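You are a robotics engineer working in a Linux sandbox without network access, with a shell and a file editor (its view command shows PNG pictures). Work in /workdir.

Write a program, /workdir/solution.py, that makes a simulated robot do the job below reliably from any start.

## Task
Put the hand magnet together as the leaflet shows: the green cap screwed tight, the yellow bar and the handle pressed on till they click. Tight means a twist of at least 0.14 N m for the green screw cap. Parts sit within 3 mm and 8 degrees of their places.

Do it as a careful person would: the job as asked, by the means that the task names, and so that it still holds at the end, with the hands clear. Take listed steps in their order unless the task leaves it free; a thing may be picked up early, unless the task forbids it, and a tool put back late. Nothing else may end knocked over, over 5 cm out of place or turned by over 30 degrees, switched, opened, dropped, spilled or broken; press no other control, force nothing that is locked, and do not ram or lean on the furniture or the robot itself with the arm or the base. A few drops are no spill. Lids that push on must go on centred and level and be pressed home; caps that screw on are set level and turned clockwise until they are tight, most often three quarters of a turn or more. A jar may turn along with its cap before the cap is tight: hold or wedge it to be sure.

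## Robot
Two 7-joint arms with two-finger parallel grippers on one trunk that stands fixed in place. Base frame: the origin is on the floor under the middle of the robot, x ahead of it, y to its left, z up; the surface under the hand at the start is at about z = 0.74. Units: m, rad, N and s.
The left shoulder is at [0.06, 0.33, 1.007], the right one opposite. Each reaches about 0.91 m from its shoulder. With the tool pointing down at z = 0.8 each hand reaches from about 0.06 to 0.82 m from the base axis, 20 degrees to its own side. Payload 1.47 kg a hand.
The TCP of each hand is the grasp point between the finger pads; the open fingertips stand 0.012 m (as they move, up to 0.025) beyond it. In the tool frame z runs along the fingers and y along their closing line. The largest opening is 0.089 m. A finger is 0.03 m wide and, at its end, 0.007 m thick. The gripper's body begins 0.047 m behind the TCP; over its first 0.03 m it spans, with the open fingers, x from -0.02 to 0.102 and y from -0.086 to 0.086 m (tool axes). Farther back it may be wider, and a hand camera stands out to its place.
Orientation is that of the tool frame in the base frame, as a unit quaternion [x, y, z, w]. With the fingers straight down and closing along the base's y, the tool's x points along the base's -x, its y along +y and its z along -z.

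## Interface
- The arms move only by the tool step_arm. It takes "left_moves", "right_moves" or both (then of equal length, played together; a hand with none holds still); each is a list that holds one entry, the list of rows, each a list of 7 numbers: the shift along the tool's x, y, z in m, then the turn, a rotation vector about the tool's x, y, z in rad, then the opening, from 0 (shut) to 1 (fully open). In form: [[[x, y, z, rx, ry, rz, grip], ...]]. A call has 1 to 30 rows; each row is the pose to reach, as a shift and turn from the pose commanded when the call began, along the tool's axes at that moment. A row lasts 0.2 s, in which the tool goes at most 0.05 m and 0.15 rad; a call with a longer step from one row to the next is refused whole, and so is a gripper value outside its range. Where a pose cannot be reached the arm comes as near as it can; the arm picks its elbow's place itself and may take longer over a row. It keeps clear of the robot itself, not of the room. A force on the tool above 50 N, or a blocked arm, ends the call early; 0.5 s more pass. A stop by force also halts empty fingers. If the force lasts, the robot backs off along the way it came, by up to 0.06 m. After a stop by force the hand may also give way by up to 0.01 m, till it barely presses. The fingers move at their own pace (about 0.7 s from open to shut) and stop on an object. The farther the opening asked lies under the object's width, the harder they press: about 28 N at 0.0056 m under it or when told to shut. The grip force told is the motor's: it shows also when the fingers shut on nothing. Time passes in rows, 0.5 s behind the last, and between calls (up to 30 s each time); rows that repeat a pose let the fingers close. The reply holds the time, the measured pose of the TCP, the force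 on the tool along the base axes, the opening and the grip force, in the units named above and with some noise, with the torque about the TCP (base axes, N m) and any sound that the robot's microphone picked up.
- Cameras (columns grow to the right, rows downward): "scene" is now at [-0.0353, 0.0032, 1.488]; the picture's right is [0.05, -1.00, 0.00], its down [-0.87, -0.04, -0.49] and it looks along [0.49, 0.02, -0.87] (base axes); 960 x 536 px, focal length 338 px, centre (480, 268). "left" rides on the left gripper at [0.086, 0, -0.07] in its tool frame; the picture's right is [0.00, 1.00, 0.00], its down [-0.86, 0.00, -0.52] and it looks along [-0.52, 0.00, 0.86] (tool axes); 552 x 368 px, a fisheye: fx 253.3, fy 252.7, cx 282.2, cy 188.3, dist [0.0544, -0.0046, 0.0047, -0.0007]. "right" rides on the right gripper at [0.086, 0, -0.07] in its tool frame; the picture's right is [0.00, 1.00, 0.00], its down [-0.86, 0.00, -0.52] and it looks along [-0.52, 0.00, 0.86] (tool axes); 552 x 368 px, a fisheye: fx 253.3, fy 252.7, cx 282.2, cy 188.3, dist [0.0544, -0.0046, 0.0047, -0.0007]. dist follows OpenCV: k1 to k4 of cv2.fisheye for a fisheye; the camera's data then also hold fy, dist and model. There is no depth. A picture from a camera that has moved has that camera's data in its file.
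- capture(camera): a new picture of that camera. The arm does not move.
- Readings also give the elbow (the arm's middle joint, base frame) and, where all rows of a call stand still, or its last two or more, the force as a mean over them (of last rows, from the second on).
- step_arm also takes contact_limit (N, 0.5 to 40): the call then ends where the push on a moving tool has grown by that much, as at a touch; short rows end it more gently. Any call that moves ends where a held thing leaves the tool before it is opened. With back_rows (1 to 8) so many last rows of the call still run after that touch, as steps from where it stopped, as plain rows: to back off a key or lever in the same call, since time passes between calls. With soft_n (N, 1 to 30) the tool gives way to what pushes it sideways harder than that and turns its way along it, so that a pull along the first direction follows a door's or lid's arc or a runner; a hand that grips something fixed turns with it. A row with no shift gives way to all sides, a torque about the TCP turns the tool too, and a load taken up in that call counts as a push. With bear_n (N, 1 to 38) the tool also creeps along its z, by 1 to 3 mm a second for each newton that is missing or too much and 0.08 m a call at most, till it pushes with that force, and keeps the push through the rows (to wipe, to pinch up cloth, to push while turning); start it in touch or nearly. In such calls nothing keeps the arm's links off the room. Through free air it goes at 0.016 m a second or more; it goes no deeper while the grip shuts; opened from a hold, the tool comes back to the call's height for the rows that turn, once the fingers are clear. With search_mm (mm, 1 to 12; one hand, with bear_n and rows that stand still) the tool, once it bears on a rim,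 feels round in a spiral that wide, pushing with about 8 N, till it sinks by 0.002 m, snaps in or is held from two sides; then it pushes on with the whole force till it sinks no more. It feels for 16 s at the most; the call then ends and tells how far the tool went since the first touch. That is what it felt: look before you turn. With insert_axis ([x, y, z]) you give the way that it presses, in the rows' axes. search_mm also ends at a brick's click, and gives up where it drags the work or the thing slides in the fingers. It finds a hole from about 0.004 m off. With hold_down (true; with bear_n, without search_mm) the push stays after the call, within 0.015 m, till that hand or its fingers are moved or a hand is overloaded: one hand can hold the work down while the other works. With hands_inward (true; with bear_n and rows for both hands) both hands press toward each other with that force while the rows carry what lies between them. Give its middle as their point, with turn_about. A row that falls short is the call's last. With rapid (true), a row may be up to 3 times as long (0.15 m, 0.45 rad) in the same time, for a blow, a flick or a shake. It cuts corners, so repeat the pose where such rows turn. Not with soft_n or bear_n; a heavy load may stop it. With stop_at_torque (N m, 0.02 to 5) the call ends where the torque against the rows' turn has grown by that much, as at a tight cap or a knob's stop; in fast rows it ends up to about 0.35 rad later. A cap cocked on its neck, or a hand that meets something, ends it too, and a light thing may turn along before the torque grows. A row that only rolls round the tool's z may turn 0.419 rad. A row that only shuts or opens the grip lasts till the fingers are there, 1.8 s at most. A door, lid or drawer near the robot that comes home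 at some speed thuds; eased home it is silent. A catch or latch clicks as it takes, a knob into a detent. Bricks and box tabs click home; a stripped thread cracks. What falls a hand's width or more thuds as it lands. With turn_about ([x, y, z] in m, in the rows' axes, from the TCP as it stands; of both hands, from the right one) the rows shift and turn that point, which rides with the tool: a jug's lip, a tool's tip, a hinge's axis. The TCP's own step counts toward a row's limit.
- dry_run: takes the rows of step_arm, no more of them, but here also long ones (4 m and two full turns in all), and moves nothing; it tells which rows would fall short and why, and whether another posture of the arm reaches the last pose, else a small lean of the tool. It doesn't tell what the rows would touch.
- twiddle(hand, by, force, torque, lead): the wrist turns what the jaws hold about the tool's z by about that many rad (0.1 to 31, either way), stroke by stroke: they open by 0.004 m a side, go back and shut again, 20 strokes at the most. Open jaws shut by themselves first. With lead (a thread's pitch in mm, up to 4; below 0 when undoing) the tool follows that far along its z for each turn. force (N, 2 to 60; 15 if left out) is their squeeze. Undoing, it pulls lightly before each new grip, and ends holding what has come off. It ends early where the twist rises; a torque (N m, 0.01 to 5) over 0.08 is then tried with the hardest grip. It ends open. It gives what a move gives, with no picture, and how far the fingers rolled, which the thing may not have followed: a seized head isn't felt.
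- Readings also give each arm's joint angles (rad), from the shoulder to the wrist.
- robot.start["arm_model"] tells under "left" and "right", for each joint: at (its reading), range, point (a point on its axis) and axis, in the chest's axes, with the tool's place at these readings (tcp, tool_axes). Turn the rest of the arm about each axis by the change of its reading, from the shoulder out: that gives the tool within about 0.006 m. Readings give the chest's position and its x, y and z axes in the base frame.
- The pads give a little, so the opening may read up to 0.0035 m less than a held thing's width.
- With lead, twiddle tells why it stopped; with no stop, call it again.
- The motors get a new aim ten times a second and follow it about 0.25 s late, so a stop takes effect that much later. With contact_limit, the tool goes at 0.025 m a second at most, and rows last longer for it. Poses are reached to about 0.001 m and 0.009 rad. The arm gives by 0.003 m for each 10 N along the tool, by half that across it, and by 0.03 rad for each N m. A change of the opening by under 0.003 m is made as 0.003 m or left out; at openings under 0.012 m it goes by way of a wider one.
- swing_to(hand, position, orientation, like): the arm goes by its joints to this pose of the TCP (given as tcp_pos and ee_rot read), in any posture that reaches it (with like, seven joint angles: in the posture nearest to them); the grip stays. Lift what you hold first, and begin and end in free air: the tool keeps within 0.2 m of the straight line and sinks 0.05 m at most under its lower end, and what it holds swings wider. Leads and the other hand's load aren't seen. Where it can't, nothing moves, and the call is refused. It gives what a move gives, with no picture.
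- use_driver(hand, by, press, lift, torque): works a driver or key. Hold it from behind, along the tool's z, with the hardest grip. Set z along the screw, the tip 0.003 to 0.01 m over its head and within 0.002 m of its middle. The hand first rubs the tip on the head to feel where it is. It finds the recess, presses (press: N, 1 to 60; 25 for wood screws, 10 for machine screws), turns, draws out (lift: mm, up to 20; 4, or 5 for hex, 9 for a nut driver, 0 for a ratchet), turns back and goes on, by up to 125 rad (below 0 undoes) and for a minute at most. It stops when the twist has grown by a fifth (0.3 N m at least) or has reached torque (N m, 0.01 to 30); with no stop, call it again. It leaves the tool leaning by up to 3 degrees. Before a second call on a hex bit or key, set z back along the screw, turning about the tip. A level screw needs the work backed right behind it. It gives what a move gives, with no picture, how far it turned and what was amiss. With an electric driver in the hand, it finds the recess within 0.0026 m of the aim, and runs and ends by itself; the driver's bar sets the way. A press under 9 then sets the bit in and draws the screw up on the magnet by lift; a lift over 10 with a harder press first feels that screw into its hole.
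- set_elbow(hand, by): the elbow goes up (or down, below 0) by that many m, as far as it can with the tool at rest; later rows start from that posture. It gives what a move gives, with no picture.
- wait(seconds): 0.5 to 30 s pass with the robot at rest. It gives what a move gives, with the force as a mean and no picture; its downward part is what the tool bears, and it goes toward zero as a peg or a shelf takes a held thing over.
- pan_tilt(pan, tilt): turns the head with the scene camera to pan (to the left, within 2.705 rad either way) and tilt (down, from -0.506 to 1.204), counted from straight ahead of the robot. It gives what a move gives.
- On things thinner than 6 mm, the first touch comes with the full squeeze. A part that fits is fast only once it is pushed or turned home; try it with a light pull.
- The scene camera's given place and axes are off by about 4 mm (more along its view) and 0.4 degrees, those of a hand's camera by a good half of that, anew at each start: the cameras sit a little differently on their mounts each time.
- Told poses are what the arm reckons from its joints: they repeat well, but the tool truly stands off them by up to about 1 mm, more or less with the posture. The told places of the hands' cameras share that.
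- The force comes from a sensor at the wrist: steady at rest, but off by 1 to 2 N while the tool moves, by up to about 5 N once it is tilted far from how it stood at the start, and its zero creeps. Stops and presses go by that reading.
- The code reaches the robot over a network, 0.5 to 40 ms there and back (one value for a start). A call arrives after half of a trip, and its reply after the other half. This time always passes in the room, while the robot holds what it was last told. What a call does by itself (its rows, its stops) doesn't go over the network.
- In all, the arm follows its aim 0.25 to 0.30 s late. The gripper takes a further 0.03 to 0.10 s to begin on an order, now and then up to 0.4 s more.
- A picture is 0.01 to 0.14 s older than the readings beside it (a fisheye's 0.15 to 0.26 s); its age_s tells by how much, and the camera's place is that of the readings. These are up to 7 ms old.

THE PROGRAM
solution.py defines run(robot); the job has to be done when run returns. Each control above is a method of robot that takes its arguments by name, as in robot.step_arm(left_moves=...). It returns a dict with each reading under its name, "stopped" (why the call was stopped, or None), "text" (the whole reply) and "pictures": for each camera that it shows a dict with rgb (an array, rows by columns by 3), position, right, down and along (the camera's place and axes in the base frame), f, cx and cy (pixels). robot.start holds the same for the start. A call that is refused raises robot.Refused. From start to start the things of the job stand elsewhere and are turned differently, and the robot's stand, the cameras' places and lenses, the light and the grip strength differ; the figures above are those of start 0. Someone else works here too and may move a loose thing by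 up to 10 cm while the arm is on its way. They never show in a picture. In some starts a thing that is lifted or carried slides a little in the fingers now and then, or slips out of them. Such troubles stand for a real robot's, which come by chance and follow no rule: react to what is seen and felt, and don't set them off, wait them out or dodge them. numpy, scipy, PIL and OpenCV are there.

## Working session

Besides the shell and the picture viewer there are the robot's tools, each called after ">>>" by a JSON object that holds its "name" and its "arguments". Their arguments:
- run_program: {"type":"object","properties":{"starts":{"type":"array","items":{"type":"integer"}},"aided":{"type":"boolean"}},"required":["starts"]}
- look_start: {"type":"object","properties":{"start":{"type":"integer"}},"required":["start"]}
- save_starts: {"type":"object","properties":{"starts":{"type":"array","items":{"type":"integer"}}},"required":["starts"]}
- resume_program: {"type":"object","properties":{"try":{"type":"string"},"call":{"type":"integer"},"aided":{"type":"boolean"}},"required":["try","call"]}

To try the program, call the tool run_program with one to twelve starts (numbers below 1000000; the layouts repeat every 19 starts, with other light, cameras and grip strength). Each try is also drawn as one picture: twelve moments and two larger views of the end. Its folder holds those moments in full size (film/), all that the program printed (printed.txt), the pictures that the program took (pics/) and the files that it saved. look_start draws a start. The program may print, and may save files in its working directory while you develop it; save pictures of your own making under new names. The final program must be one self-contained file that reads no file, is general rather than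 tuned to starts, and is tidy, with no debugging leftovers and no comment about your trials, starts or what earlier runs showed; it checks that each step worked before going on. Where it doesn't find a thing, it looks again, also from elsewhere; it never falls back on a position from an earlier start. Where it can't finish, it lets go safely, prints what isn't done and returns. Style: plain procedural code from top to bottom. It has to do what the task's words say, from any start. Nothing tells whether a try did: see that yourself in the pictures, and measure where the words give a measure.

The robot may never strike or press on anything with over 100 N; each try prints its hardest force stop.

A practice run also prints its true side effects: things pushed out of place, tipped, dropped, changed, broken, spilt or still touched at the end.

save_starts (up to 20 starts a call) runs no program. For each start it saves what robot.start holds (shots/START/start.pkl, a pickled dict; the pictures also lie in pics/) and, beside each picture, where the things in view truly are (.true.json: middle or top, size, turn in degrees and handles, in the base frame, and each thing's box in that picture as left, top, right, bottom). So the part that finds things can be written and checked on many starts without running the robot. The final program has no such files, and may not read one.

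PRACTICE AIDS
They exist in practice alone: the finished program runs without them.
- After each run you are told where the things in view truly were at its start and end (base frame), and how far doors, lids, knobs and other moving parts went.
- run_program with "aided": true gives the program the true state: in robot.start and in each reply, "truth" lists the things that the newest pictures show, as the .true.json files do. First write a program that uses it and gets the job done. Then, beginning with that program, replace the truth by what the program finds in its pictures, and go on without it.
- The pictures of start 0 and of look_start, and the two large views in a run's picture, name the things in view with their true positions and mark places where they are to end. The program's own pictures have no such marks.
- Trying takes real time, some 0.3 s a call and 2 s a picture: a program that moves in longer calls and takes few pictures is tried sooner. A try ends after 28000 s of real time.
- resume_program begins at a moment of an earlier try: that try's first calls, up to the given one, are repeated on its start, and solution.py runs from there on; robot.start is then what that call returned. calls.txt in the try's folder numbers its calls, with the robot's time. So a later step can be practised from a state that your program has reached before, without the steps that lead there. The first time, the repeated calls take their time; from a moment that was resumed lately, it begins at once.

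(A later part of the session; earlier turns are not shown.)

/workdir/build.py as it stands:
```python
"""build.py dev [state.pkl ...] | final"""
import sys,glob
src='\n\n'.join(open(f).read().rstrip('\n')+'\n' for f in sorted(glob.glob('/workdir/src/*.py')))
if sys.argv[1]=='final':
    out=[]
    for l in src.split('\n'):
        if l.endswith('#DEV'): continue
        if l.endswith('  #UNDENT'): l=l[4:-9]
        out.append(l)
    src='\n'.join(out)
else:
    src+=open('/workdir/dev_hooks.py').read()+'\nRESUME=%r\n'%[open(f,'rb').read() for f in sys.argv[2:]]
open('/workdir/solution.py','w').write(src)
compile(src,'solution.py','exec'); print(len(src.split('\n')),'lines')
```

```bash
cd /workdir && cat src/40_motion.py src/50_looking.py
```

```text
# ---------------------------------------------------------------- arms

FULL_OPENING = 0.0889
DOWN = turned(Y, 180)
EASY_JOINTS = np.array([0.5, -0.3, 0, 2.1, 0, 1.2, 0])
JOINT_WEIGHTS = np.array([0.3, 0.3, 1, 0.1, 0.3, 0.3, 0.02])
LONGEST_SWING = np.array([1, 1, 1, 1, 1, 1, 2.5])
LEAST_ELBOW_BEND = 0.6

link = {}    # the robot, its last reply and the snaps heard
hands = {}   # by side: the arm's model, the pose and opening last asked for, its load, its corrections
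where = {}   # the poses of the things that have been found
fitted = []  # the parts that are on or in the can


def arm_poses(side, joints):
    """For rows of joint angles: the tool's poses, the joints' axes and points on these."""
    model = hands[side]["model"]
    T, axes, anchors = np.tile(hands[side]["chest"], (len(joints), 1, 1)), [], []
    for angles, at, axis, point in zip(joints.T, model["at"], model["axis"], model["point"]):
        step = np.tile(np.eye(4), (len(joints), 1, 1))
        step[:, :3, :3] = Rotation.from_rotvec(np.outer(angles - at, unit(np.array(axis)))).as_matrix()
        step[:, :3, 3] = point - step[:, :3, :3] @ point
        T = T @ step
        axes.append(T[:, :3, :3] @ axis)
        anchors.append(T[:, :3, :3] @ point + T[:, :3, 3])
    return T @ frame(*model["tool_axes"], model["tcp"]), np.stack(axes, 1), np.stack(anchors, 1)


def reach_for(side, goals, joints):
    """Joint angles for each goal, found from these, and how awkward they are (huge if out of reach)."""
    low, high = np.array(hands[side]["model"]["range"]).T
    low[3] = LEAST_ELBOW_BEND
    for count in range(45):
        tools, axes, anchors = arm_poses(side, joints)
        error = np.c_[goals[:, :3, 3] - tools[:, :3, 3],
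                      0.3 * turn_of(goals[:, :3, :3] @ tools[:, :3, :3].transpose(0, 2, 1))]
        J = np.concatenate([np.cross(axes, tools[:, None, :3, 3] - anchors), 0.3 * axes], 2)
        cramp = np.maximum(low + 0.45 - joints, 0) - np.maximum(joints - high + 0.45, 0)
        ease = (cramp - 0.3 * JOINT_WEIGHTS * (joints - EASY_JOINTS)) * (np.arange(7) < 6) * (count < 38)
        wanted = error[..., None] - J.transpose(0, 2, 1) @ ease[..., None]
        step = (J @ np.linalg.solve(J.transpose(0, 2, 1) @ J + 1e-4 * np.eye(6), wanted))[..., 0] + ease
        joints = joints + step / np.maximum(1, abs(step).max(1, keepdims=True) / 0.4)
        joints[:, :6] = np.clip(joints[:, :6], low[:6] + 0.05, high[:6] - 0.05)
        joints[:, 6] = (joints[:, 6] + np.pi) % (2 * np.pi) - np.pi
    return joints, (np.square(joints - EASY_JOINTS) @ JOINT_WEIGHTS + 30 * np.square(cramp).sum(1)
                    + 1e3 * (np.linalg.norm(error, axis=1) > 0.002))


def postures(side, goals):
    """The easiest joint angles for each goal, and how awkward they are."""
    seeds = [[*EASY_JOINTS[:4], *wrist, 0] for wrist in ((0, 1.2), (1.3, 1), (-1.3, 1), (0, -0.6))]
    joints, cost = reach_for(side, np.repeat(goals, 4, 0), np.tile(seeds, (len(goals), 1)))
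    best = 4 * np.arange(len(goals)) + cost.reshape(-1, 4).argmin(1)
    return joints[best], cost[best]


def wound_back(side, T, span):
    """T rolled about its z so that the wrist has room for a clockwise roll by span."""
    joints = postures(side, [T])[0][0]
    return T @ pose(turn=Z * (joints[6] * hands[side]["sign"] - span / 2))


def bench(*left_out):
    """The solids of the table and of all that is known to be on it."""
    return placed(TABLE, where["board"]) + [solid for name, T in where.items() if name not in left_out
                                            for solid in placed(MODELS[name]["solids"], T)]


def obstacles(*left_out):
    return bench(*left_out) + placed(LEAFLETS, where["board"]) + TRUNK if "board" in where else TRUNK


def arm_clearance(side, joints, distance):
    """For rows of joint angles, how far forearm and wrist stay from the obstacles."""
    tools, _, anchors = arm_poses(side, joints)
    ends = np.stack([anchors[:, 3], anchors[:, 5], tools[:, :3, 3] - 0.25 * tools[:, :3, 2]], 1)
    share = np.linspace(0, 1, 10)[:, None, None, None]
    return distance(ends[:, :2] * share + ends[:, 1:] * (1 - share)).min((0, 2)) - 0.06


def hand_skin(width, load=()):
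    return np.r_[skin([*fingers(width), *load], 0.006), skin(hand_body(width) + CAMERA_BODY, 0.015)]


def command(name, **arguments):
    link["reply"] = getattr(link["robot"], name)(**arguments)
    link["snaps"] += "snap" in str(link["reply"].get("heard"))
    log_call(name, arguments)  #DEV
    return link["reply"]


def reading(side, key):
    return np.array(link["reply"][f"{side}_{key}"])


def told_tool(side):
    return pose(reading(side, "tcp_pos"), Rotation.from_quat(reading(side, "ee_rot")).as_rotvec())


def tool(side):
    """The tool's pose, corrected by what its camera last saw of the board."""
    return hands[side]["drift"] @ told_tool(side)


def send(side, steps, **options):
    """Plays rows of shift and turn; tells whether they ran to their end."""
    hand, last = hands[side], np.array(steps[-1])
    rows = [[*map(float, step), min(1.0, hand["width"] / FULL_OPENING)] for step in steps]
    stopped = command("step_arm", **{f"{side}_moves": [rows]}, **options)["stopped"]
    if stopped:
        last *= (np.linalg.inv(hand["aim"]) @ told_tool(side))[:3, 3] @ last[:3] / (last[:3] @ last[:3] + 1e-9)
    hand["aim"] = hand["aim"] @ pose(last[:3], last[3:])
    if "bear_n" in options or not alike(hand["aim"], told_tool(side), 0.002, 1.5):
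        hand["aim"] = told_tool(side)
    return not stopped


def glide(side, T, pace=0.03, **options):
    """Moves the tool straight to T, by pace metres a row; tells whether it got there."""
    way = np.linalg.inv(hands[side]["drift"] @ hands[side]["aim"]) @ T
    if alike(way, np.eye(4), 0.0001, 0.05):
        return True
    count = int(min(30, 1 + max(np.linalg.norm(way[:3, 3]) / pace, np.linalg.norm(turn_of(way)) / 0.13)))
    steps = np.outer(np.arange(1, count + 1) / count, np.r_[way[:3, 3], turn_of(way)])
    return send(side, steps, **options) and alike(tool(side), T, 0.005, 3)


def set_fingers(side, width):
    if width != hands[side]["width"]:
        hands[side]["width"] = width
        send(side, np.zeros((2, 6)))


def swing(side, T, joints):
    """Takes the arm to T by its joints, or else straight; tells whether nothing stopped it."""
    told = np.linalg.inv(hands[side]["drift"]) @ T
    try:
        command("swing_to", hand=side, position=told[:3, 3].tolist(), like=joints.tolist(),
                orientation=Rotation.from_matrix(told[:3, :3]).as_quat().tolist())
        hands[side]["aim"] = told if alike(told, told_tool(side), 0.002, 1.5) else told_tool(side)
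    except link["robot"].Refused:
        log("REFUSED swing", side, T[:3, 3], joints, reading(side, "joint angles"), traceback.format_exc().splitlines()[-1])  #DEV
        glide(side, T)
    return not link["reply"]["stopped"]


def joint_path(corners, longest):
    """Rows of joint angles from the first corner on by way of the others, in steps no longer than given."""
    return np.vstack([np.linspace(a, b, 2 + int((abs(b - a) / longest).max()))[1:]
                      for a, b in zip(corners, corners[1:])])


def travel(side, goal, joints=None):
    """Takes the tool and its load up over everything, across and down; tells whether it got to
    the goal. It goes higher while a thing's place is unknown. Where no route has room, nothing moves."""
    points, distance = hand_skin(reading(side, "opening"), hands[side]["load"]), distance_to(obstacles())
    top = max([BOARD_Z + 0.07] + [carry(T, MODELS[name]["skin"])[:, 2].max() for name, T in where.items()])
    seeds = np.array([reading(side, "joint angles"), postures(side, [goal])[0][0] if joints is None else joints])
    routes, unseen = [], len(where) + bool(hands[side]["load"]) < len(MODELS)
    for level in top + np.array([0.03, 0.06, 0.1, 0.15]) + 0.07 * unseen:
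        ends = np.array([nudged(T, Z * max(0, level - carry(T, points)[:, 2].min())) for T in (tool(side), goal)])
        (begin, end), cost = reach_for(side, ends, seeds)
        for bend in (0, 0.3, 0.6, 0.9):
            corners = [begin, (begin + end) / 2 * (1 - bend) + EASY_JOINTS * bend, end] if bend else [begin, end]
            path = joint_path(corners, LONGEST_SWING / 10)
            gap = min(distance(carry(arm_poses(side, path)[0], points)).min(),
                      arm_clearance(side, path, distance).min())
            routes.append((min(gap, 0.02) - (cost.max() > 500), ends, joint_path(corners, LONGEST_SWING)))
    gap, ends, stops = max(routes, key=first)
    log("NOTE gap%.3f" % gap, side, goal[:3, 3]) if gap < 0.012 else None  #DEV
    if gap < 0.002:
        return False
    if not alike(ends[0], tool(side), 0.005, 3) and not glide(side, ends[0]) and link["reply"]["stopped"]:
        return False
    for T, joints in zip([*arm_poses(side, stops)[0][:-1], ends[1]], stops):
        if not swing(side, T, joints):
            return False
    return alike(tool(side), ends[1], 0.02, 10) and glide(side, goal)


def approach(side, goal, joints=None):
    """Goes straight to a goal that is near, else over the top."""
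    return glide(side, goal) if alike(tool(side), goal, 0.07, 20) else travel(side, goal, joints)


def go_to(side, goal):
    """Takes the empty hand to a place that the job can't do without."""
    if not (travel(side, goal) or travel(side, goal)):
        raise RuntimeError(f"the {side} arm found no free way")


def park(side):
    sign = hands[side]["sign"]
    goal = pose((0.22, 0.55 * sign, 1.02)) @ turned(Z, 90 * sign) @ DOWN
    if not alike(tool(side), goal, 0.03, 10):
        travel(side, goal)


def make_way(side):
    park("left" if side == "right" else "right")


# ---------------------------------------------------------------- looking

UPRIGHT = (0.003, 0.003, 1e-6, 1e-6, 1e-6, 1e-6)
RESTING = (0.01, 0.01, 0.0005, 0.003, 0.003, 0.2)
BENCH_SPOTS = grid(np.arange(-0.24, 0.13, 0.004), np.arange(-0.46, 0.46, 0.004), -0.004)
LOOKOUTS = [(-0.05, 0.15), (-0.05, -0.15), (-0.12, 0), (-0.08, 0.33), (-0.08, -0.33), (0.03, 0)]
EASIEST_FIRST = ("cap", "handle", "rod", "bar", "magnet", "buffer", "spring")

last_seen = {}  # by name, where a part that is now missing was last
doubts = []     # names and places of finds that a closer look did not bear out


def take_picture(side):
    command("wait", seconds=0.5)
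    picture = link["robot"].capture(camera=side)["pictures"][side]
    return picture, told_tool(side), float(reading(side, "opening"))


def registered(side, shot):
    """The view of a hand's picture, set right by the board in it; corrects the tool's pose too."""
    view, board = make_view(*shot, hands[side]["fix"]), where["board"]
    cover = bench("board")[1:] + placed(hands[side]["load"], shot[1])
    seen = fit(MODELS["board"], board, [view], (0.001,) * 3 + (0.003,) * 3, cover)
    hands[side]["drift"] = board @ np.linalg.inv(seen)
    view["pose"] = hands[side]["drift"] @ view["pose"]
    add_colours(view, board)
    log_view(side, shot, view, cover)  #DEV
    return view


def look(side):
    return registered(side, take_picture(side))


def turn_and_look(side, spot):
    """Four pictures, a quarter turn apart, from as nearly over a spot as the hand has room to turn."""
    spot = carry(where["board"], carry(np.linalg.inv(where["board"]), spot).clip((-0.14, -0.4, 0), (0.04, 0.4, 0)))
    make_way(side)
    set_fingers(side, 0.02)
    T = wound_back(side, pose((*spot[:2], 0.99 if "bar" in fitted else 0.93)) @ DOWN, 1.5 * np.pi)
    if not travel(side, T):
        return []
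    shots = [take_picture(side)]
    for quarter in (90, 180, 270):
        glide(side, T @ turned(Z, quarter))
        shots.append(take_picture(side))
    return shots


def find_board():
    for side in hands:
        park(side)
    for pan, tilt in ((0, 1.0), (0.3, 0.85), (-0.3, 0.85), (0, 1.2)):
        command("pan_tilt", pan=pan, tilt=tilt)
        view = make_view(link["robot"].capture(camera="scene")["pictures"]["scene"])
        board = board_in(view)
        if edge_score(MODELS["board"], board, [view]) > 0.35:
            return board
    raise RuntimeError("the work board is not in sight")


def survey_board():
    """Finds board and can, calibrates both hands' cameras on them, and gives the views taken."""
    where["board"] = find_board()
    views = []
    for (side, hand), lookout in zip(hands.items(), LOOKOUTS):
        shots = turn_and_look(side, carry(where["board"], np.array([*lookout, 0])))
        if not shots:
            raise RuntimeError(f"the {side} hand could not get over the board")
        board, hand["fix"] = calibrate(where["board"], [make_view(*shot) for shot in shots], tool(side)[:3, 3])
        if not views:
            where["board"] = pose((*board[:2, 3], BOARD_Z), turn_of(board) * Z)
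        views += [registered(side, shot) for shot in shots]
    where["can"] = fit(MODELS["can"], where["board"] @ CAN_SEAT, views, UPRIGHT, bench("can"))
    return views


def tidied(name, T):
    """A part's pose, set level where it is so within the fit's error; the spring can't stand
    aslant. A round part gets a level x axis."""
    model = MODELS[name]
    T = T @ pose(model["middle"])
    if name in ("magnet", "buffer", "spring") and T[2, 2] < 0:
        T = T @ turned(X, 180)
    if model["round"]:
        T = T @ pose(turn=Z * np.arctan2(-T[2, 0], T[2, 1]))
    up = T[2, :3]
    level = Z if name == "spring" and up[2] > 0.9 else unit(up * (abs(up) > 0.003 / model["extent"]))
    return T @ pose(turn=turn_between(level, up)) @ pose(-model["middle"])


def refit(name, T, views, slack):
    """Score and pose of a part that is expected at T, within a slack along the base axes."""
    model, cover = MODELS[name], bench(name)
    T = fit(model, T, views, slack, cover, pose(carry(T, model["middle"])), (6, 4, 3, 2, 1.5, 1))
    return edge_score(model, T, views, cover), T


def missing():
    return [name for name in EASIEST_FIRST if name not in where]


def search_views(views, leniency=0.0):
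    """Looks in these views for the parts whose places are not known."""
    for name in missing():
        places = [place for doubted, place in doubts if doubted == name]
        ruled_out = [box((-15, -15, -3), (15, 15, 3), T=pose(place)) for place in places
                     if sum(np.linalg.norm(place - other) < 0.01 for other in places) > 1]
        score, T = search(MODELS[name], views, carry(where["board"], BENCH_SPOTS), bench() + ruled_out)
        if score > (0.6 if name in ("magnet", "buffer") else 0.45) - leniency:
            T = tidied(name, T)
            near = [view for view, _ in best_layers(colour_layers(MODELS[name], views, bench()), T[:3, 3])]
            where[name] = refit(name, T, near, (0.003, 0.003, 0.003, 1e-6, 1e-6, 0.03))[1]
        log_part("search %.2f" % score, name, where.get(name, T))  #DEV


def search_from(spot, leniency=0.0):
    side = "left" if spot[1] > 0 else "right"
    views = [registered(side, shot) for shot in turn_and_look(side, spot)]
    if views:
        search_views(views, leniency)


def middle_of(name):
    return carry(where[name], MODELS[name]["middle"])


def forget(name, doubted=False):
    last_seen[name] = middle_of(name)
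    del where[name]
    if doubted:
        doubts.append((name, last_seen[name]))


def find_missing():
    """Looks from one place after another for parts that are not where they were last seen. What
    shows only far off is looked at again from over it."""
    spots = [last_seen[name] for name in missing() if name in last_seen]
    spots += [carry(where["board"], np.array([*lookout, 0])) for lookout in LOOKOUTS]
    for leniency in (0, 0.15):
        for spot in spots:
            sought = missing()
            if not sought:
                return
            search_from(spot, leniency)
            for name in sought:
                if name in where and np.linalg.norm((middle_of(name) - spot)[:2]) > 0.13 and not leniency:
                    forget(name)
                    search_from(last_seen[name])
        doubts.clear()
    if missing():
        raise RuntimeError(f"the {missing()[0]} is nowhere to be seen")


def clear_sight(name, eyes):
    """How clear (0 to 1) the sight of a part is from each of these places."""
    lines = middle_of(name) + (eyes[..., None, :] - middle_of(name)) * np.linspace(0.25, 1, 50)[:, None]
    return ramp(distance_to(bench(name, "board"))(lines).min(-1), 0.002, 0.015)


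def still_there(name, view):
    """Tells whether a part lies where it was last seen, as far as the view shows. Forgets it if
    not, and likewise its neighbours."""
    eye = view["pose"][:3, 3]
    for other in [other for other in EASIEST_FIRST if other in where and other not in (name, *fitted)]:
        model, T = MODELS[other], where[other]
        plain = len(in_sight(view, model, T, bench(other))[0]) > 0.3 * len(model["edges"])
        if plain and clear_sight(other, eye) > 0.5 and np.linalg.norm(T[:3, 3] - eye) < 0.25:
            log("neighbour", other, "%.2f" % refit(other, T, [view], RESTING)[0])  #DEV
            if refit(other, T, [view], RESTING)[0] < 0.2:
                forget(other, doubted=True)
    if clear_sight(name, eye) == 0:
        log("NOTE hidden")  #DEV
        return True
    score, T = refit(name, where[name], [view], RESTING)
    log_part("there %.2f" % score, name, T)  #DEV
    if score > 0.3 and alike(T, where[name], 0.006, 8):
        where[name] = T
    else:
        forget(name, doubted=score < 0.3)
    return name in where
```

```bash
cd /workdir && cat src/60_planning.py dev_hooks.py
```

```text
# ---------------------------------------------------------------- planning how to take and set a part

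ALL_ROUND = range(0, 360, 15)

# Where a part may be gripped: a frame on it, its width there, and the headings of the closing line.
HOLDS = dict(
    rod=[(pose(Z * height), 0.0076, ALL_ROUND) for height in (0.094, 0.082, 0.07)],
    magnet=[(pose(Z * 0.0062), 0.0378, ALL_ROUND)],
    buffer=[(pose(Z * 0.0048), 0.028, ALL_ROUND)],
    spring=[(pose(Z * 0.024), 0.0152, ALL_ROUND), (pose(Z * 0.017), 0.0152, ALL_ROUND),
            (pose(Z * 0.0167) @ turned(X, 90), 0.033, (0, 180))],
    cap=[(pose(Z * 0.0095), 0.0527, ALL_ROUND), (pose(Z * 0.001), 0.059, ALL_ROUND)],
    bar=[(pose(Z * 0.015), 0.0413, (90, 270)), (pose(Z * 0.015), 0.0166, (0, 180)),
         (pose(Z * 0.0103) @ turned(X, 90), 0.0195, (0, 180))],
    handle=[(pose(Z * 0.1053) @ turned(Y, 90), 0.0174, range(0, 360, 10))]
    + [(pose((0, y, 0.0059)) @ turned(X, 90), 0.0106, (0, 180)) for y in (-0.029, 0.029)])

# Heights of a part's foot over the board: where it is looked at before it goes on, where it can
# first meet the work, under which it is surely on, how low it is taken at most, and where it ends.
# The handle goes on in two stages, of which "collar" is the first: down past the bar.
HEIGHTS = {name: dict(zip(("look", "entry", "on", "lowest", "seat"), BOARD_Z + np.array(mm) / 1e3))
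           for name, mm in dict(rod=(88, 64, 52, 3, 6), magnet=(150, 110, 90, 56, 8.5),
                                buffer=(142, 110, 90, 56, 20.5), spring=(132, 110, 90, 40, 29.5),
                                cap=(178, 110, 67, 56, 54), bar=(132, 110, 105.5, 97, 101),
                                collar=(135, 121, 92, 80, 80), handle=(80, 71, 63, 52, 56)).items()}
TIPPING = dict(bar=72, cap=-138)  # degrees by which a part that lies upside down must be tipped
STAND_OFF = 0.045
LOOSENING = 0.008
HOPELESS = -50


def merit_of(plan):
    return plan["merit"]


def upside_down(T):
    return T[2, 2] < -0.5


def on_can(height, heading=0):
    """The upright pose on the can's axis at this height."""
    return pose((*where["can"][:2, 3], height)) @ turned(Z, heading)


def deepen(name, tools, width, opening):
    """How deep the hold can lie between the pads for each tool pose; below 0 where they don't fit."""
    near = [solid for solid in bench(name) if distance_to([solid])(tools[:1, :3, 3])[0] < 0.08]
    ground = distance_to([solid for solid in near if solid.get("ground")] + TRUNK)
    things = distance_to([solid for solid in near if not solid.get("ground")] + TRUNK)
    own = distance_to(placed(MODELS[name]["solids"], where[name]))
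    shut, wide = (skin(fingers(w), 0.005) - Z * tip_reach(width) for w in (width, opening))
    depth = np.full(len(tools), 0.012)
    for _ in range(5):
        inner, outer = (carry(tools, points) + (depth[:, None] * tools[:, :3, 2])[:, None] for points in (shut, wide))
        lack = -np.min([ground(inner).min(1) - 0.0012, ground(outer).min(1) - 0.0012, own(outer).min(1) - 0.0015,
                        own(inner).min(1) + 0.0008, things(outer).min(1) - 0.003], 0)
        depth -= np.maximum(lack, 0) / -tools[:, 2, 2]
    return np.where(lack < 0.0004, depth, -1)


def grasps(name):
    """The ways in which the fingers fit round a part as it lies, each with its merit for taking
    the part and its fitness for setting it on: from above, in the camera's sight. A cap that lies
    upside down is best taken at a slant, which leaves the hand more way to tip it."""
    T, found = where[name], []
    for rank, (hold, width, headings) in enumerate(HOLDS[name]):
        tools = np.array([T @ hold @ turned(Z, heading) @ turned(Y, lean) @ DOWN
                          for heading in headings for lean in range(-180, 180, 15)])
        tools = tools[(tools[:, 2, 2] < (-0.4 if upside_down(T) else -0.5)) & (abs(tools[:, 2, 1]) < 0.65)]
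        if not len(tools):
            continue
        slants = 4 * tools[:, 2, 2] + upside_down(T) * (20 * (1 - tools[:, 2, 0]) if name == "cap" else 3 * rank)
        best = np.argsort(slants + 1.5 * tools[:, :3, 2] @ T[:3, 2])[:80]
        tools, slants = tools[best], slants[best]
        sights = clear_sight(name, carry(tools, EYE - np.outer((0.015, 0.015 + STAND_OFF), Z))).min(1)
        for spare, aside in itertools.product((0.016, 0.008), (0, -0.008, 0.008, -0.012, 0.012)):
            shifted = tools @ pose(X * aside)
            depths = deepen(name, shifted, width, width + spare)
            merits = 3 * ramp(depths, 0, 0.007) - slants + 80 * spare - (aside / 0.011) ** 2 + 5 * sights
            for U, merit, depth in zip(shifted, merits, depths):
                grasp = np.linalg.inv(T) @ U @ pose(Z * (depth - tip_reach(width)))
                unfit = (grasp[2, 2] > 0.3 or (depth < 0.0045 if name == "handle" else abs(grasp[2, 1]) > 0.5)
                         or (name == "rod" and grasp[2, 0] > 0.1) or (name in ("cap", "handle") and rank > 0))
                fitness = 3 * ramp(unit(carry(grasp, EYE))[2], 0, 0.5) - 1.5 * grasp[2, 2] - 0.25 * rank - 100 * unfit
                if depth > 0.001:
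                    found.append(dict(merit=merit, fitness=fitness, grasp=grasp, point=hold[:3, 3],
                                      width=width, opening=width + spare))
    return found


def release_height(name, plan):
    """How low a part can be taken before the opened hand comes near the can or the board."""
    points = carry(plan["grasp"], hand_skin(plan["width"] + LOOSENING))
    distance = distance_to(bench(*[part for part in HOLDS if part not in fitted]))
    for height in HEIGHTS[name]["lowest"] + np.arange(0, 0.06, 0.0015):
        if distance(carry(on_can(height, plan.get("heading", 0)), points)).min() > 0.002:
            break
    return height


def room_and_ease(side, tools, widths, solids, solids_for_fingers):
    """For rows of tool poses that are passed in turn: the joints for the first, and a merit
    from the room round hand and arm and the ease of the posture, very low where it won't do."""
    distance = distance_to(solids)
    finger_distance = distance_to([solid for solid in solids_for_fingers if not solid.get("ground")])
    tips = np.array([skin(fingers(width), 0.006) for width in widths])
    body = np.array([skin(hand_body(width) + CAMERA_BODY, 0.015) for width in widths])
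    (joints, cost), gap = postures(side, tools[:, 0]), np.ones(len(tools))
    for goals in tools.transpose(1, 0, 2, 3):
        reached, awkward = reach_for(side, goals, joints)
        cost = np.maximum(cost, awkward + 1e3 * (abs(reached - joints)[:, :6].max(1) > 1))
        gap = np.min([gap, finger_distance(carry(goals, tips)).min(1), distance(carry(goals, body)).min(1) - 0.003,
                      arm_clearance(side, reached, distance) / 2], 0)
    return joints, 2 * ramp(gap, 0, 0.012) - 0.3 * cost - 100 * (gap < 0.002)


def backed_off(T):
    return [T @ pose(-Z * back) for back in (STAND_OFF, STAND_OFF / 2, 0)]


def final_heading():
    """Bar and handle end up along the board's length."""
    return np.degrees(turn_of(where["board"])[2]) + 90


def with_setting(name, plan):
    """The plan with the best heading from which to set the part on the can; one that it has
    already is preferred."""
    heights, headings = HEIGHTS[name], final_heading() + np.array(ALL_ROUND)
    low = max(release_height(name, plan), heights["seat"])
    tools = np.array([[on_can(heights["look"], heading) @ plan["grasp"],
                       *backed_off(on_can(low, heading) @ plan["grasp"])] for heading in headings])
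    joints, merit = room_and_ease(plan["side"], tools, [plan["width"] + LOOSENING],
                                  obstacles(name), obstacles(name, "can", *fitted))
    merit += (name in ("bar", "handle")) * abs(np.cos(np.radians(ALL_ROUND))) + 2 * (headings == plan.get("heading"))
    best = merit.argmax()
    return dict(plan, heading=headings[best], set_joints=joints[best],
                merit=plan["merit"] + merit[best] - 100 * (low > heights["on"]) - 15 * (low - heights["seat"]))


def plan_for(name, failed, setting):
    """The best way to take a part, unlike the tool poses that failed, with the way to set it on
    the can if asked; or None."""
    options = [dict(plan, merit=plan["merit"] + setting * plan["fitness"]
                    - 2 * sum(alike(where[name] @ plan["grasp"], T, 0.008, 25) for T in failed))
               for plan in grasps(name)]
    options = sorted((plan for plan in options if plan["merit"] > HOPELESS), key=merit_of, reverse=True)
    for start in range(0, min(len(options), 300), 50):
        batch, plans = options[start:start + 50], []
        tools = np.array([backed_off(where[name] @ plan["grasp"]) for plan in batch])
        openings = [plan["opening"] for plan in batch]
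        for side in hands:
            joints, merits = room_and_ease(side, tools, openings, obstacles(), obstacles(name))
            takes = [dict(plan, side=side, joints=angles, merit=plan["merit"] + merit)
                     for plan, angles, merit in zip(batch, joints, merits) if merit > HOPELESS]
            plans += [with_setting(name, plan) if setting else plan for plan in sorted(takes, key=merit_of)[-3:]]
        if plans and max(map(merit_of, plans)) > HOPELESS:
            return max(plans, key=merit_of)
    return None


def free_places(name, plan):
    """The best tool poses, with their joints, for laying a held part on a free piece of the board:
    a quarter turn round from how it lay, and tipped so that it falls over if it lay upside down."""
    taken, headings = plan["taken"], (90, -90)
    if upside_down(taken @ np.linalg.inv(plan["grasp"])):
        lean = np.degrees(np.arcsin(taken[2, 0]))
        taken, headings = taken @ turned(Y, np.clip(lean + TIPPING.get(name, 0), -80, 75) - lean), range(0, 360, 45)
    load = carry(np.linalg.inv(plan["grasp"]), MODELS[name]["skin"])
    spots = carry(where["board"], grid(np.linspace(-0.06, 0.06, 5), np.linspace(-0.2, 0.2, 15), 0)).reshape(-1, 3)
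    tools = []
    for heading in headings:
        T = turned(Z, heading) @ taken
        points, body = carry(T, load), carry(T, skin(hand_body(plan["opening"]) + CAMERA_BODY, 0.015))
        foot = (points.min(0) + points.max(0)) / 2 * (X + Y) + min(points[:, 2].min(), body[:, 2].min() - 0.007) * Z
        tools += [pose(spot - foot) @ T for spot in spots]
    tools = np.array(tools)
    loads = carry(tools, load)
    room = distance_to(bench()[2:])(loads - (loads[..., 2].min(1) - BOARD_Z)[:, None, None] * Z).min(1)
    joints, merit = room_and_ease(plan["side"], np.array([backed_off(T) for T in tools]), [plan["opening"]],
                                  obstacles(), obstacles())
    merit += 6 * ramp(room, 0, 0.04) - 100 * (room < 0.003)
    return [(tools[k], joints[k]) for k in np.argsort(-merit)[:8] if merit[k] > HOPELESS]


# ================================================================ dev hooks
import pickle, time, traceback, os, glob
DEV = dict(truth={}, calls=0, views=[], marks=[], t0=time.time())
TRUE_NAMES = dict(cap='green screw cap', handle='bow handle', rod='brass pull rod', bar='yellow release bar', magnet='ring magnet', buffer='buffer ring', spring='return spring', can='magnet can')
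TRUE_MID = dict(cap=.008, handle=.0572, rod=.052, bar=.010, magnet=.006, buffer=.0045, spring=.0165, can=.031)
np.set_printoptions(precision=2, suppress=True, linewidth=250)


def log(*a):
    with open('log.txt', 'a') as f:
        print(*a, file=f)


def log_way(T):
    return '%s%s' % (np.round(T[:3, 3] * 1e3, 1), np.round(np.degrees(turn_of(T)), 1))


def log_call(name, a):
    r = link['reply']; DEV['calls'] += 1
    if DEV['calls'] > 900 and not DEV.get('cut'):
        DEV['cut'] = True; raise RuntimeError('too many calls')
    side = a.get('hand') or ('left' if 'left_moves' in a else 'right' if 'right_moves' in a else None)
    if side:
        opts = {k: v for k, v in a.items() if k in ('contact_limit', 'bear_n', 'stop_at_torque', 'search_mm', 'soft_n')}
        log('    #%d %.0fs %s %s' % (DEV['calls'], r['clock'], name, side), opts or '', np.round(reading(side, 'tcp_pos') * 1e3, 1), 'F', r[side + '_force'], 'T', r[side + '_wrist_torque'],
            'w', r[side + '_opening'], r[side + '_finger_force'], r.get('heard') or '', (r['stopped'] or '')[:110], np.round(reading(side, 'joint angles'), 1) if name == 'swing_to' else '')


def log_view(side, shot, view, cover):
    d = hands[side]['drift']
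    DEV['views'].append(dict(side=side, shot=shot, pose=view['pose'], fix=hands[side]['fix'], where=dict(where), load=hands[side]['load'], marks=[]))
    log('  view', len(DEV['views']) - 1, side, 'drift', (carry(d, shot[1][:3, 3]) - shot[1][:3, 3]) * 1e3, np.degrees(turn_of(d)), 'board %.2f n %d' % (edge_score(MODELS['board'], where['board'], [view], cover), len(in_sight(view, MODELS['board'], where['board'], cover)[0])))


def log_part(tag, name, T):
    t = DEV['truth'].get(TRUE_NAMES[name]); c = carry(T, TRUE_MID[name] * Z); tilt = np.degrees(np.arccos(np.clip(T[2, 2], -1, 1)))
    if DEV['views']: DEV['views'][-1]['marks'].append((tag, name, T))
    log(tag, name, np.round(c * 1e3, 1), 'tilt %.1f yaw %.1f' % (tilt, np.degrees(np.arctan2(T[1, 0], T[0, 0]))), '' if t is None else 'ERR %s true tilt %s yaw %s' % (np.round((c - t['centre']) * 1e3, 1), t['tilt'], t['yaw']))


def log_plan(name, p):
    if p is None: return log('PLAN', name, None)
    U = where[name] @ p['grasp']; g = p['grasp']; pt = carry(np.linalg.inv(g), p['point'])
    log('PLAN', name, p['side'], 'merit %.1f pick lean %.0f place lean %.0f cam up %.2f heading %.0f open %.3f depth %.1f aside %.1f hold %.3f low %.3f' % (
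        p['merit'], np.degrees(np.arccos(min(1, -U[2, 2]))), np.degrees(np.arccos(min(1, -g[2, 2]))), g[2, 0], p.get('heading', -999), p['opening'], (tip_reach(p['width']) - pt[2]) * 1e3, pt[0] * 1e3, p['point'][2], release_height(name, p)), p['joints'], p.get('set_joints'))


def log_trouble():
    log(traceback.format_exc())


FLIP = ()


def flip(name):
    """test only: lays a part upside down"""
    global upside_down, grasps
    real, real_grasps = upside_down, grasps
    for _ in range(4):
        find_missing()
        if real(where[name]):
            return log('NOTE flipped', name)
        upside_down = lambda T: True
        grasps = lambda n: [p for p in real_grasps(n) if n == 'cap' or (where[n] @ p['grasp'] @ turned(Y, 70) @ np.linalg.inv(p['grasp']))[2, 2] < -0.85]
        plan = plan_for(name, [], False)
        log_plan(name, plan)
        if plan is None:
            upside_down, grasps = real, real_grasps
            plan = plan_for(name, [], False)
            log_plan(name, plan)
        if plan is not None and take(name, plan):
            lay_aside(name, plan)
        upside_down, grasps = real, real_grasps
    log('NOTE notflipped', name)


def checkpoint(name):
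    if name in FLIP:
        log('===== flip' + name, 'after call', DEV['calls'])
        flip(name)
    log('=====', name, 'after call', DEV['calls'], 'real %.0fs' % (time.time() - DEV['t0']))
    pickle.dump(dict(where=where, fitted=fitted, hands=hands, doubts=doubts, last_seen=last_seen, calls=DEV['calls'], clock=link['reply']['clock'], tcp=link['reply']['left_tcp_pos']), open('state_%s.pkl' % name, 'wb'))


def restore(robot):
    real = robot.capture
    def capture(camera):
        r = real(camera=camera); DEV['calls'] += 1
        t = r.get('truth')
        if t: DEV['truth'].update({x['name']: x for x in (t['things'] if isinstance(t, dict) else t)})
        return r
    robot.capture = capture
    if robot.start['clock'] < 1: return False
    for s in RESUME:
        s = pickle.loads(s)
        if abs(s['clock'] - robot.start['clock']) < 0.3:
            where.update(s['where']); fitted.extend(s['fitted']); hands.update(s['hands']); doubts.extend(s['doubts']); DEV['calls'] = s['calls']; last_seen.update(s.get("last_seen", {}))
            return True
    raise ValueError('no state for clock %s' % robot.start['clock'])


def log_end():
    log('END real %.0fs' % (time.time() - DEV['t0']), fitted)


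_run = run
def run(robot):
    try:
        _run(robot)
    except Exception:
        log_trouble(); raise
    finally:
        for v in DEV['views']:
            p = v['shot'][0]; v['shot'] = (dict(p, rgb=cv2.imencode('.png', np.asarray(p['rgb']))[1]), *v['shot'][1:])
        pickle.dump(DEV['views'], open('views.pkl', 'wb'))
```

```bash
cd /workdir && cat src/70_job.py
```

```text
# ---------------------------------------------------------------- taking and setting parts

ORDER = ("rod", "magnet", "buffer", "spring", "cap", "bar", "handle")
AS_TAKEN = (0.0004, 0.002, 0.0004, 0.002, 0.012, 0.001)
AS_SLID = (0.003, 0.001, 0.003, 0.01, 0.1, 0.005)
AS_SHIFTED = (0.002, 0.002, 1e-6, 1e-6, 1e-6, 1e-6)
AS_KNOWN = (0.0005, 0.0005, 1e-6, 1e-6, 1e-6, 1e-6)
ON_CAN = (0.003, 0.003, 0.003, 0.03, 0.03, 0.1)
ASLANT = (0.005, 0.005, 0.005, 0.1, 0.1, 0.2)
SET_ON = (0.002, 0.002, 0.0005, 0.01, 0.01, 0.1)
INNER = ("magnet", "buffer", "spring")
CAP_WIDTH = 0.0527
EMPTY = 0.002
TIGHT = 0.18
MAGNET_DARK = -1.38  # the can is darker inside than this only while the magnet is uppermost

# Height of the top over the foot, width there, and how far down the fingers take it to turn it.
TOPS = dict(bar=(0.02, 0.0166, 0.008), handle=(0.114, 0.0174, 0.014))

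# Offsets of the aim, toward the camera and across, for when a part meets the work.
OFFSETS = np.array([(0, 0), (1, 0), (-1, 0), (2, 0), (-2, 0), (0, 1), (0, -1), (3, 0), (-3, 0),
                    (1.3, 1.3), (-1.3, -1.3), (-1.3, 1.3), (1.3, -1.3)]) * 0.0011
BAR_LEAD = 0.0007  # the held bar lies that much farther from the camera than its outline suggests


def holding(plan):
    return -0.004 < reading(plan["side"], "opening") - plan["width"] < 0.003


def let_go(side, width):
    """Opens the fingers a little and draws the hand back along them."""
    set_fingers(side, width + LOOSENING)
    hands[side]["load"] = []
    glide(side, backed_off(tool(side))[0], pace=0.012)


def take(name, plan):
    """Grips a part where it lies; tells whether the hand has it."""
    side = plan["side"]
    make_way(side)
    set_fingers(side, plan["opening"])
    if not (travel(side, backed_off(where[name] @ plan["grasp"])[0], plan["joints"]) and still_there(name, look(side))):
        return False
    glide(side, where[name] @ plan["grasp"], pace=0.003, contact_limit=4)
    if still_there(name, look(side)) and alike(tool(side), where[name] @ plan["grasp"], 0.004, 4):
        offset = (np.linalg.inv(where[name] @ plan["grasp"]) @ tool(side))[:3, 3]
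        glide(side, tool(side) @ pose(-offset * Y))
        set_fingers(side, 0)
        forget(name, doubted=reading(side, "opening") < EMPTY)
        if holding(plan):
            plan.update(grasp=plan["grasp"] @ pose(offset * (X + Z)), taken=tool(side))
            hands[side]["load"] = placed(MODELS[name]["solids"], np.linalg.inv(plan["grasp"]))
            return True
    elif name in where:
        forget(name)
    let_go(side, plan["opening"] - LOOSENING)
    return False


def put_down(side):
    """Lowers the hand's load till it touches, or till the hand's body nearly does, and lets go."""
    width = float(reading(side, "opening"))
    load, body = (carry(tool(side), skin(solids, 0.005))[:, 2].min()
                  for solids in (hands[side]["load"], hand_body(width) + CAMERA_BODY))
    way = max(TABLE_Z - 0.003 - load, BOARD_Z + 0.005 - body)
    glide(side, nudged(tool(side), way * Z), pace=0.002, contact_limit=3)
    let_go(side, width)


def lay_aside(name, plan):
    """Lays a held part down on a free piece of the board, or else back where it lay."""
    side = plan["side"]
    for T, joints in free_places(name, plan) + [(plan["taken"], plan["joints"])]:
        if travel(side, nudged(T, 0.025 * Z), joints) or reading(side, "opening") < EMPTY:
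            break
    last_seen[name] = carry(tool(side) @ np.linalg.inv(plan["grasp"]), MODELS[name]["middle"])
    if reading(side, "opening") > EMPTY:
        put_down(side)
    hands[side]["load"] = []


def make_room(name):
    """Lays aside the nearest loose part beside one that the hand can't get at; failing that,
    it doubts what it saw."""
    gaps = {other: distance_to(placed(MODELS[other]["solids"], where[other]))(middle_of(name)[None])[0]
            for other in ORDER if other not in (name, *fitted)}
    for other in sorted(gaps, key=gaps.get):
        plan = gaps[other] < 0.08 and plan_for(other, [], False)
        if plan:
            log_plan(other, plan)  #DEV
            if take(other, plan):
                lay_aside(other, plan)
            return
    forget(name, doubted=True)


def receiver(name):
    """The thing that a part goes on or into, and the middle of its top."""
    goal = dict(rod="can", handle="cap").get(name, "rod")
    return goal, carry(where[goal], Z * MODELS[goal]["skin"][:, 2].max())


def beside_load(name, side, T):
    """T, shifted so that the held part doesn't hide the thing that it goes on."""
    toward = unit((carry(T, EYE) - receiver(name)[1]) * (X + Y))
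    for shift in () if name == "handle" else (0, 0.012, 0.024, 0.036, -0.03, -0.06):
        sight = np.linspace(carry(T, EYE) + shift * toward, receiver(name)[1], 40)
        if distance_to(placed(hands[side]["load"], nudged(T, shift * toward)))(sight).min() > 0.005:
            return nudged(T, shift * toward)
    return T


def in_hand(name, plan, view):
    """Score and pose of a held part: as the plan has it, unless a slide in the fingers fits the
    picture clearly better. A spring's coils offer edges all over, so there it takes more."""
    model, cover, T = MODELS[name], bench(), tool(plan["side"]) @ np.linalg.inv(plan["grasp"])
    axes = pose(carry(T, plan["point"]), turn_of(tool(plan["side"])))
    twist = (X if name == "handle" else Y) * min(0.3, 0.012 / model["extent"])
    kept = fit(model, T, [view], AS_TAKEN, cover, axes, (3, 2, 1.5, 1))
    finds = [(edge_score(model, kept, [view], cover), 0, kept)]
    for x, z, times in itertools.product((0, -0.005, 0.005), (0, 0.005, 0.01, -0.005, -0.01), (0, -1, 1, -2, 2)):
        slid = axes @ pose((x, 0, z), times * twist)
        U = fit(model, slid @ np.linalg.inv(axes) @ T, [view], AS_SLID, cover, slid)
        way = np.linalg.norm(carry(U, model["skin"]) - carry(kept, model["skin"]), axis=1).mean()
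        handicap = (0.04 + 0.16 * ramp(way, 0, 0.012)) * (2.5 if name == "spring" else 1)
        finds.append((edge_score(model, U, [view], cover), handicap, U))
    score, _, U = max(finds, key=lambda find: find[0] - find[1])
    log("in hand", name, np.round([finds[0][0], score], 2), log_way(np.linalg.inv(axes) @ U @ np.linalg.inv(T) @ axes))  #DEV
    log_part("held", name, U)  #DEV
    return score, U


def off_axis(name, view, load):
    """How far off the can's axis the thing that a part goes on is seen to be. The can, or the cap
    on it, is fitted first and the rod from there, for it has little play in them."""
    outer = "cap" if "cap" in fitted else "can"
    T = fit(MODELS[outer], where[outer], [view], AS_SHIFTED, bench(outer) + load, reaches=(6, 4, 3, 2, 1.5, 1))
    log_part("goal %.2f" % edge_score(MODELS[outer], T, [view], bench(outer) + load), outer, T)  #DEV
    if receiver(name)[0] == "rod":
        T = nudged(where["rod"], (T - where[outer])[:3, 3])
        T = fit(MODELS["rod"], T, [view], AS_KNOWN, bench("rod") + load, reaches=(2, 1.5, 1))
        log_part("goal %.2f" % edge_score(MODELS["rod"], T, [view], bench("rod") + load), "rod", T)  #DEV
    return (T - where["can"])[:3, 3] * (X + Y)


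def take_aim(name, plan, height):
    """Holds the part upright over the can and looks; where it has slid far, the plan is made anew.
    Gives the tool's pose in the part's frame and how far off the can's axis the part has to
    go, or None if it can't go on from this grip."""
    side = plan["side"]
    for _ in range(4):
        above = beside_load(name, side, on_can(height, plan["heading"]) @ plan["grasp"])
        if plan["merit"] < HOPELESS or not approach(side, above, plan["set_joints"]) or not holding(plan):
            return None
        view = look(side)
        score, T = in_hand(name, plan, view)
        if score < (0.3 if name in ("buffer", "spring") else 0.4):
            return None
        grasp = np.linalg.inv(T) @ tool(side)
        hands[side]["load"] = placed(MODELS[name]["solids"], np.linalg.inv(grasp))
        if alike(grasp, plan["grasp"], 0.006, 5):
            return grasp, off_axis(name, view, placed(MODELS[name]["solids"], T))
        plan.update(with_setting(name, dict(plan, grasp=grasp, merit=0)))
        log("NOTE replan%.0f" % plan["merit"])  #DEV
    return None


def lower(name, plan, heights):
    """Aims the held part and lowers it, a little off the aim after each time that it has met
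    the work; tells whether it went on."""
    side = plan["side"]
    for ahead, across in OFFSETS + (BAR_LEAD * (name == "bar"), 0):
        aim = take_aim(name, plan, heights["look"])
        if aim is None:
            return False
        grasp, aside = aim
        low = max(heights["lowest"], release_height(name, dict(plan, grasp=grasp)))
        centred = on_can(0, plan["heading"]) @ grasp
        sideways = unit(np.cross(Z, carry(centred, EYE) - on_can(0)[:3, 3]))
        shift = aside + ahead * np.cross(sideways, Z) + across * sideways
        near = min(heights["look"], heights["entry"] + 0.015)
        free = (glide(side, nudged(centred, shift + heights["look"] * Z))
                and glide(side, nudged(centred, shift + near * Z), 0.005, contact_limit=4)
                and glide(side, nudged(centred, shift + max(low, heights["on"] - 0.012) * Z), 0.0015, contact_limit=3))
        foot = (tool(side) @ np.linalg.inv(grasp))[2, 3]
        log("thread", name, "%.4f %.4f" % (ahead, across), "foot %.4f low %.4f" % (foot, low), "aside", aside * 1e3)  #DEV
        if not holding(plan):
            return False
        if foot < heights["on"]:
            if free:
                glide(side, nudged(centred, shift * (name not in INNER) + low * Z), 0.002, contact_limit=3)
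            plan["grasp"] = grasp
            return True
        glide(side, nudged(centred, shift + heights["look"] * Z), 0.015)
    return False


def set_on(name, plan):
    """Takes the held part to the can and lowers it into place; tells whether it went on."""
    stages = ("collar", name) if name == "handle" else (name,)
    return all(lower(name, plan, HEIGHTS[stage]) for stage in stages)


def colour_at(view, colour, points):
    return np.median(sample(view["colours"][colour], project(view, points)[None]))


def heading_of(T):
    return np.degrees(np.arctan2(T[1, 0], T[0, 0]))


def on_seat(name, T):
    """The pose of a part at its seat on the can, headed as T is."""
    return on_can(HEIGHTS[name]["seat"], heading_of(T))


def cocked(name, seat, view):
    """Score and pose of a part that may sit aslant on its seat."""
    starts = [seat @ pose(Z * 0.0005 * lean) @ turned(carry(turned(Z, way), X), lean)
              for lean in (12, 24) for way in range(0, 360, 45)]
    return max((refit(name, T, [view], ASLANT) for T in starts), key=first)


def seated(name, plan):
    """Looks at the can from above; tells whether the part has come to its seat there. If it
    has stuck on the way, it is noted where it is, to be taken again."""
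    side = plan["side"]
    where[name] = seat = on_can(HEIGHTS[name]["seat"], plan["heading"])
    make_way(side)
    set_fingers(side, 0.066)
    go_to(side, wound_back(side, on_can(0.98 if name == "handle" else 0.92) @ DOWN, 4.5 * (name == "cap")))
    view = look(side)
    forget(name)
    score, T = refit(name, seat, [view], ON_CAN)
    log_part("sitting %.2f" % score, name, T)  #DEV
    there = score > dict(rod=0.3, handle=0.5).get(name, 0.42) and alike(T, seat, 0.011, 20)
    if name in ("magnet", "buffer"):
        shaft = where["rod"][:3, 3] + np.outer((0.04, 0.045, 0.05, 0.055), Z)
        mouth = carry(where["can"], skin([disc(61, 62, 14, 12)], 0.004))
        there = (colour_at(view, "brightness", mouth) < MAGNET_DARK) == (name == "magnet")
        log("ring", name, colour_at(view, "yellow", shaft), colour_at(view, "yellow", mouth), colour_at(view, "brightness", mouth))  #DEV
        if colour_at(view, "yellow", shaft) < 0.3:
            where[name] = refit(name, on_can(BOARD_Z + 0.064), [view], ON_CAN)[1]
            return False
    if there:
        where[name] = on_seat(name, T)
    elif name in ("cap", "bar", "handle"):
        score, T = cocked(name, seat, view)
        log_part("cocked %.2f" % score, name, T)  #DEV
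        if score > 0.5:
            where[name] = T
    return there


def bear(side, force, shift=(0, 0, 0)):
    """Pushes along the fingers with this force, and keeps pushing after the call."""
    return send(side, [[*(shift @ tool(side)[:3, :3]), 0, 0, 0]] * 8, bear_n=force)


def roll(side, angle, pace, **options):
    count = int(np.ceil(abs(angle) / pace))
    return send(side, np.outer(np.arange(1, count + 1) / count, [0, 0, 0, 0, 0, angle]), **options)


def over_cap(side):
    """Looks at the cap from above; gives its pose and the tool's pose for a stroke on it."""
    above = wound_back(side, where["cap"] @ pose(Z * 0.06) @ DOWN, 4.5)
    set_fingers(side, CAP_WIDTH + 0.014)
    go_to(side, above)
    score, cap = refit("cap", where["cap"], [look(side)], ON_CAN)
    log_part("over %.2f" % score, "cap", cap)  #DEV
    return cap, pose(cap[:3, 3] + Z * (0.0045 + tip_reach(CAP_WIDTH)), turn_of(above))


def cap_stroke(side, grip):
    """Turns the cap clockwise, bearing down so that the can can't turn along; tells whether it got tight."""
    glide(side, grip, pace=0.004, contact_limit=4)
    set_fingers(side, 0)
    rest, twist, turn = reading(side, "wrist_torque")[2], 0, 0
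    bear(side, 30)
    while twist < TIGHT and turn < 4.4:
        left = TIGHT + 0.05 - (reading(side, "wrist_torque")[2] - rest)
        free = roll(side, 1.5, 0.1, bear_n=30, stop_at_torque=float(max(0.02, left)))
        twist, turn = reading(side, "wrist_torque")[2] - rest if free else TIGHT, turn + 1.5
    bear(side, 1)
    set_fingers(side, CAP_WIDTH + 0.014)
    return twist >= TIGHT


def screw_cap(side):
    """Screws the cap down; tells whether it is tight, level and at its seat."""
    cap, grip = over_cap(side)
    for _ in range(8):
        if not cap_stroke(side, grip):
            roll(side, -4.5, 0.4)
            grip[2, 3] = max(grip[2, 3] - 0.0014, HEIGHTS["cap"]["seat"] + 0.0045 + tip_reach(CAP_WIDTH))
            continue
        cap, grip = over_cap(side)
        if cap[2, 3] < HEIGHTS["cap"]["seat"] + 0.002 and cap[2, 2] > np.cos(np.radians(4)):
            return True
    return False


def turn_straight(name, side):
    """Turns the loosely set bar or handle along the board; tells whether it stands so."""
    top, width, depth = TOPS[name]
    for _ in range(4):
        wrong = (final_heading() - heading_of(where[name]) + 90) % 180 - 90
        log("heading", name, wrong)  #DEV
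        if abs(wrong) < 2.5:
            return True
        grips = np.array([where[name] @ pose(Z * (top - depth + tip_reach(width))) @ turned(Z, flip) @ DOWN
                          for flip in (0, 180)])
        grip = grips[abs(postures(side, grips @ turned(Z, -wrong / 2))[0][:, 6]).argmin()]
        set_fingers(side, width + 0.02)
        go_to(side, nudged(grip, 0.03 * Z))
        seen = refit(name, where[name], [look(side)], SET_ON)[1]
        log_part("to turn", name, seen)  #DEV
        turn = np.degrees(turn_of(seen @ np.linalg.inv(where[name]))[2])
        grip = nudged(grip, (seen - where[name])[:3, 3] * (X + Y)) @ turned(Z, -turn)
        glide(side, grip, pace=0.003, contact_limit=3)
        set_fingers(side, width - 0.002)
        glide(side, grip @ turned(Z, turn - wrong))
        let_go(side, width + 0.012)
        seen = refit(name, nudged(seen, 0, Z * np.radians(wrong - turn)), [look(side)], SET_ON)[1]
        log_part("turned", name, seen)  #DEV
        where[name] = pose((*seen[:2, 3], HEIGHTS[name]["seat"]), turn_of(seen) * Z)
    return False


def press_home(name, side):
    """Presses on the bar or handle with shut fingers, harder and harder; tells whether it snapped."""
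    set_fingers(side, 0)
    presses = np.array([where[name] @ pose(Z * (TOPS[name][0] + tip_reach(0))) @ turned(Z, flip) @ DOWN
                        for flip in (0, 180)])
    press = presses[np.argmax(presses[:, :3, 0] @ tool(side)[:3, 0])]
    if not approach(side, nudged(press, 0.015 * Z)):
        return False
    glide(side, nudged(press, -0.006 * Z), pace=0.0015, contact_limit=2)
    touch, snaps = tool(side)[:3, 3], link["snaps"]
    for force in (10, 17, 24, 31, 38, 38):
        if link["snaps"] == snaps:
            bear(side, force, (touch - tool(side)[:3, 3] + 0.00015 * reading(side, "force")) * (X + Y))
    if link["snaps"] == snaps:
        send(side, np.outer((1, 2, 3, 3, 3), [0, 0, 0.001, 0, 0, 0]))
    glide(side, nudged(tool(side), 0.055 * Z), pace=0.005)
    return link["snaps"] > snaps


def click_on(name, side):
    """Sets the bar or handle straight and presses it home, looking afresh if it doesn't snap."""
    for _ in range(3):
        if turn_straight(name, side) and press_home(name, side):
            return True
        set_fingers(side, 0.05)
        seen = refit(name, on_seat(name, where[name]), [look(side)], SET_ON)[1]
        log_part("unsnapped", name, seen)  #DEV
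        where[name] = pose((*seen[:2, 3], HEIGHTS[name]["seat"]), turn_of(seen) * Z)
    return False


def deliver(name, plan):
    """Brings a held part to its seat, or else lays it aside; tells whether it is seated.
    A part that slips out is sought on the bench first, and then on the can."""
    side = plan["side"]
    if "heading" in plan and set_on(name, plan):
        let_go(side, plan["width"])
        return seated(name, plan)
    if reading(side, "opening") > EMPTY:
        lay_aside(name, plan)
        return False
    hands[side]["load"], last_seen[name] = [], tool(side)[:3, 3]
    log("LOST", name, tool(side)[:3, 3])  #DEV
    search_from(last_seen[name])
    return name not in where and "heading" in plan and seated(name, plan)


def put_on(name):
    """Gets a part from the bench onto the can; gives the hand that did it. Where it lies
    too awkwardly for that, it is first laid elsewhere."""
    failed = []
    for _ in range(15):
        find_missing()
        plan = plan_for(name, failed, True) or plan_for(name, failed, False)
        log_plan(name, plan)  #DEV
        if plan is None:
            make_room(name)
            continue
        grip = where[name] @ plan["grasp"]
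        if not take(name, plan):
            failed.append(grip)
        elif deliver(name, plan):
            fitted.append(name)
            return plan["side"]
    raise RuntimeError(f"the {name} could not be put on")


def start_up(robot):
    link.update(robot=robot, reply=robot.start, snaps=0)
    for state in (where, fitted, last_seen, doubts):
        state.clear()
    for side, sign in (("left", 1), ("right", -1)):
        hands[side] = dict(model=robot.start["arm_model"][side], sign=sign, aim=told_tool(side), load=[],
                           chest=frame(*robot.start["chest axes"], robot.start["chest position"]),
                           width=float(reading(side, "opening")), fix=np.eye(4), drift=np.eye(4))


def fit_part(name):
    side = put_on(name)
    if name == "cap" and not screw_cap(side):
        raise RuntimeError("the cap did not get tight")
    if name in ("bar", "handle") and not click_on(name, side):
        raise RuntimeError(f"the {name} did not click")


def run(robot):
    start_up(robot)
    to_do = list(ORDER)
    try:
        if not restore(robot):  #DEV
            search_views(survey_board())  #UNDENT
        to_do = [name for name in ORDER if name not in fitted]  #DEV
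        while to_do:
            checkpoint(to_do[0])  #DEV
            fit_part(to_do[0])
            to_do.pop(0)
    except (RuntimeError, robot.Refused) as trouble:
        print(f"Not done: {', '.join(to_do)} ({trouble}).")
        log_trouble()  #DEV
    for side in hands:
        if hands[side]["load"]:
            put_down(side)
        park(side)
    log_end()  #DEV
```

```bash
cd /workdir && python build.py dev
```

```text
1621 lines
```

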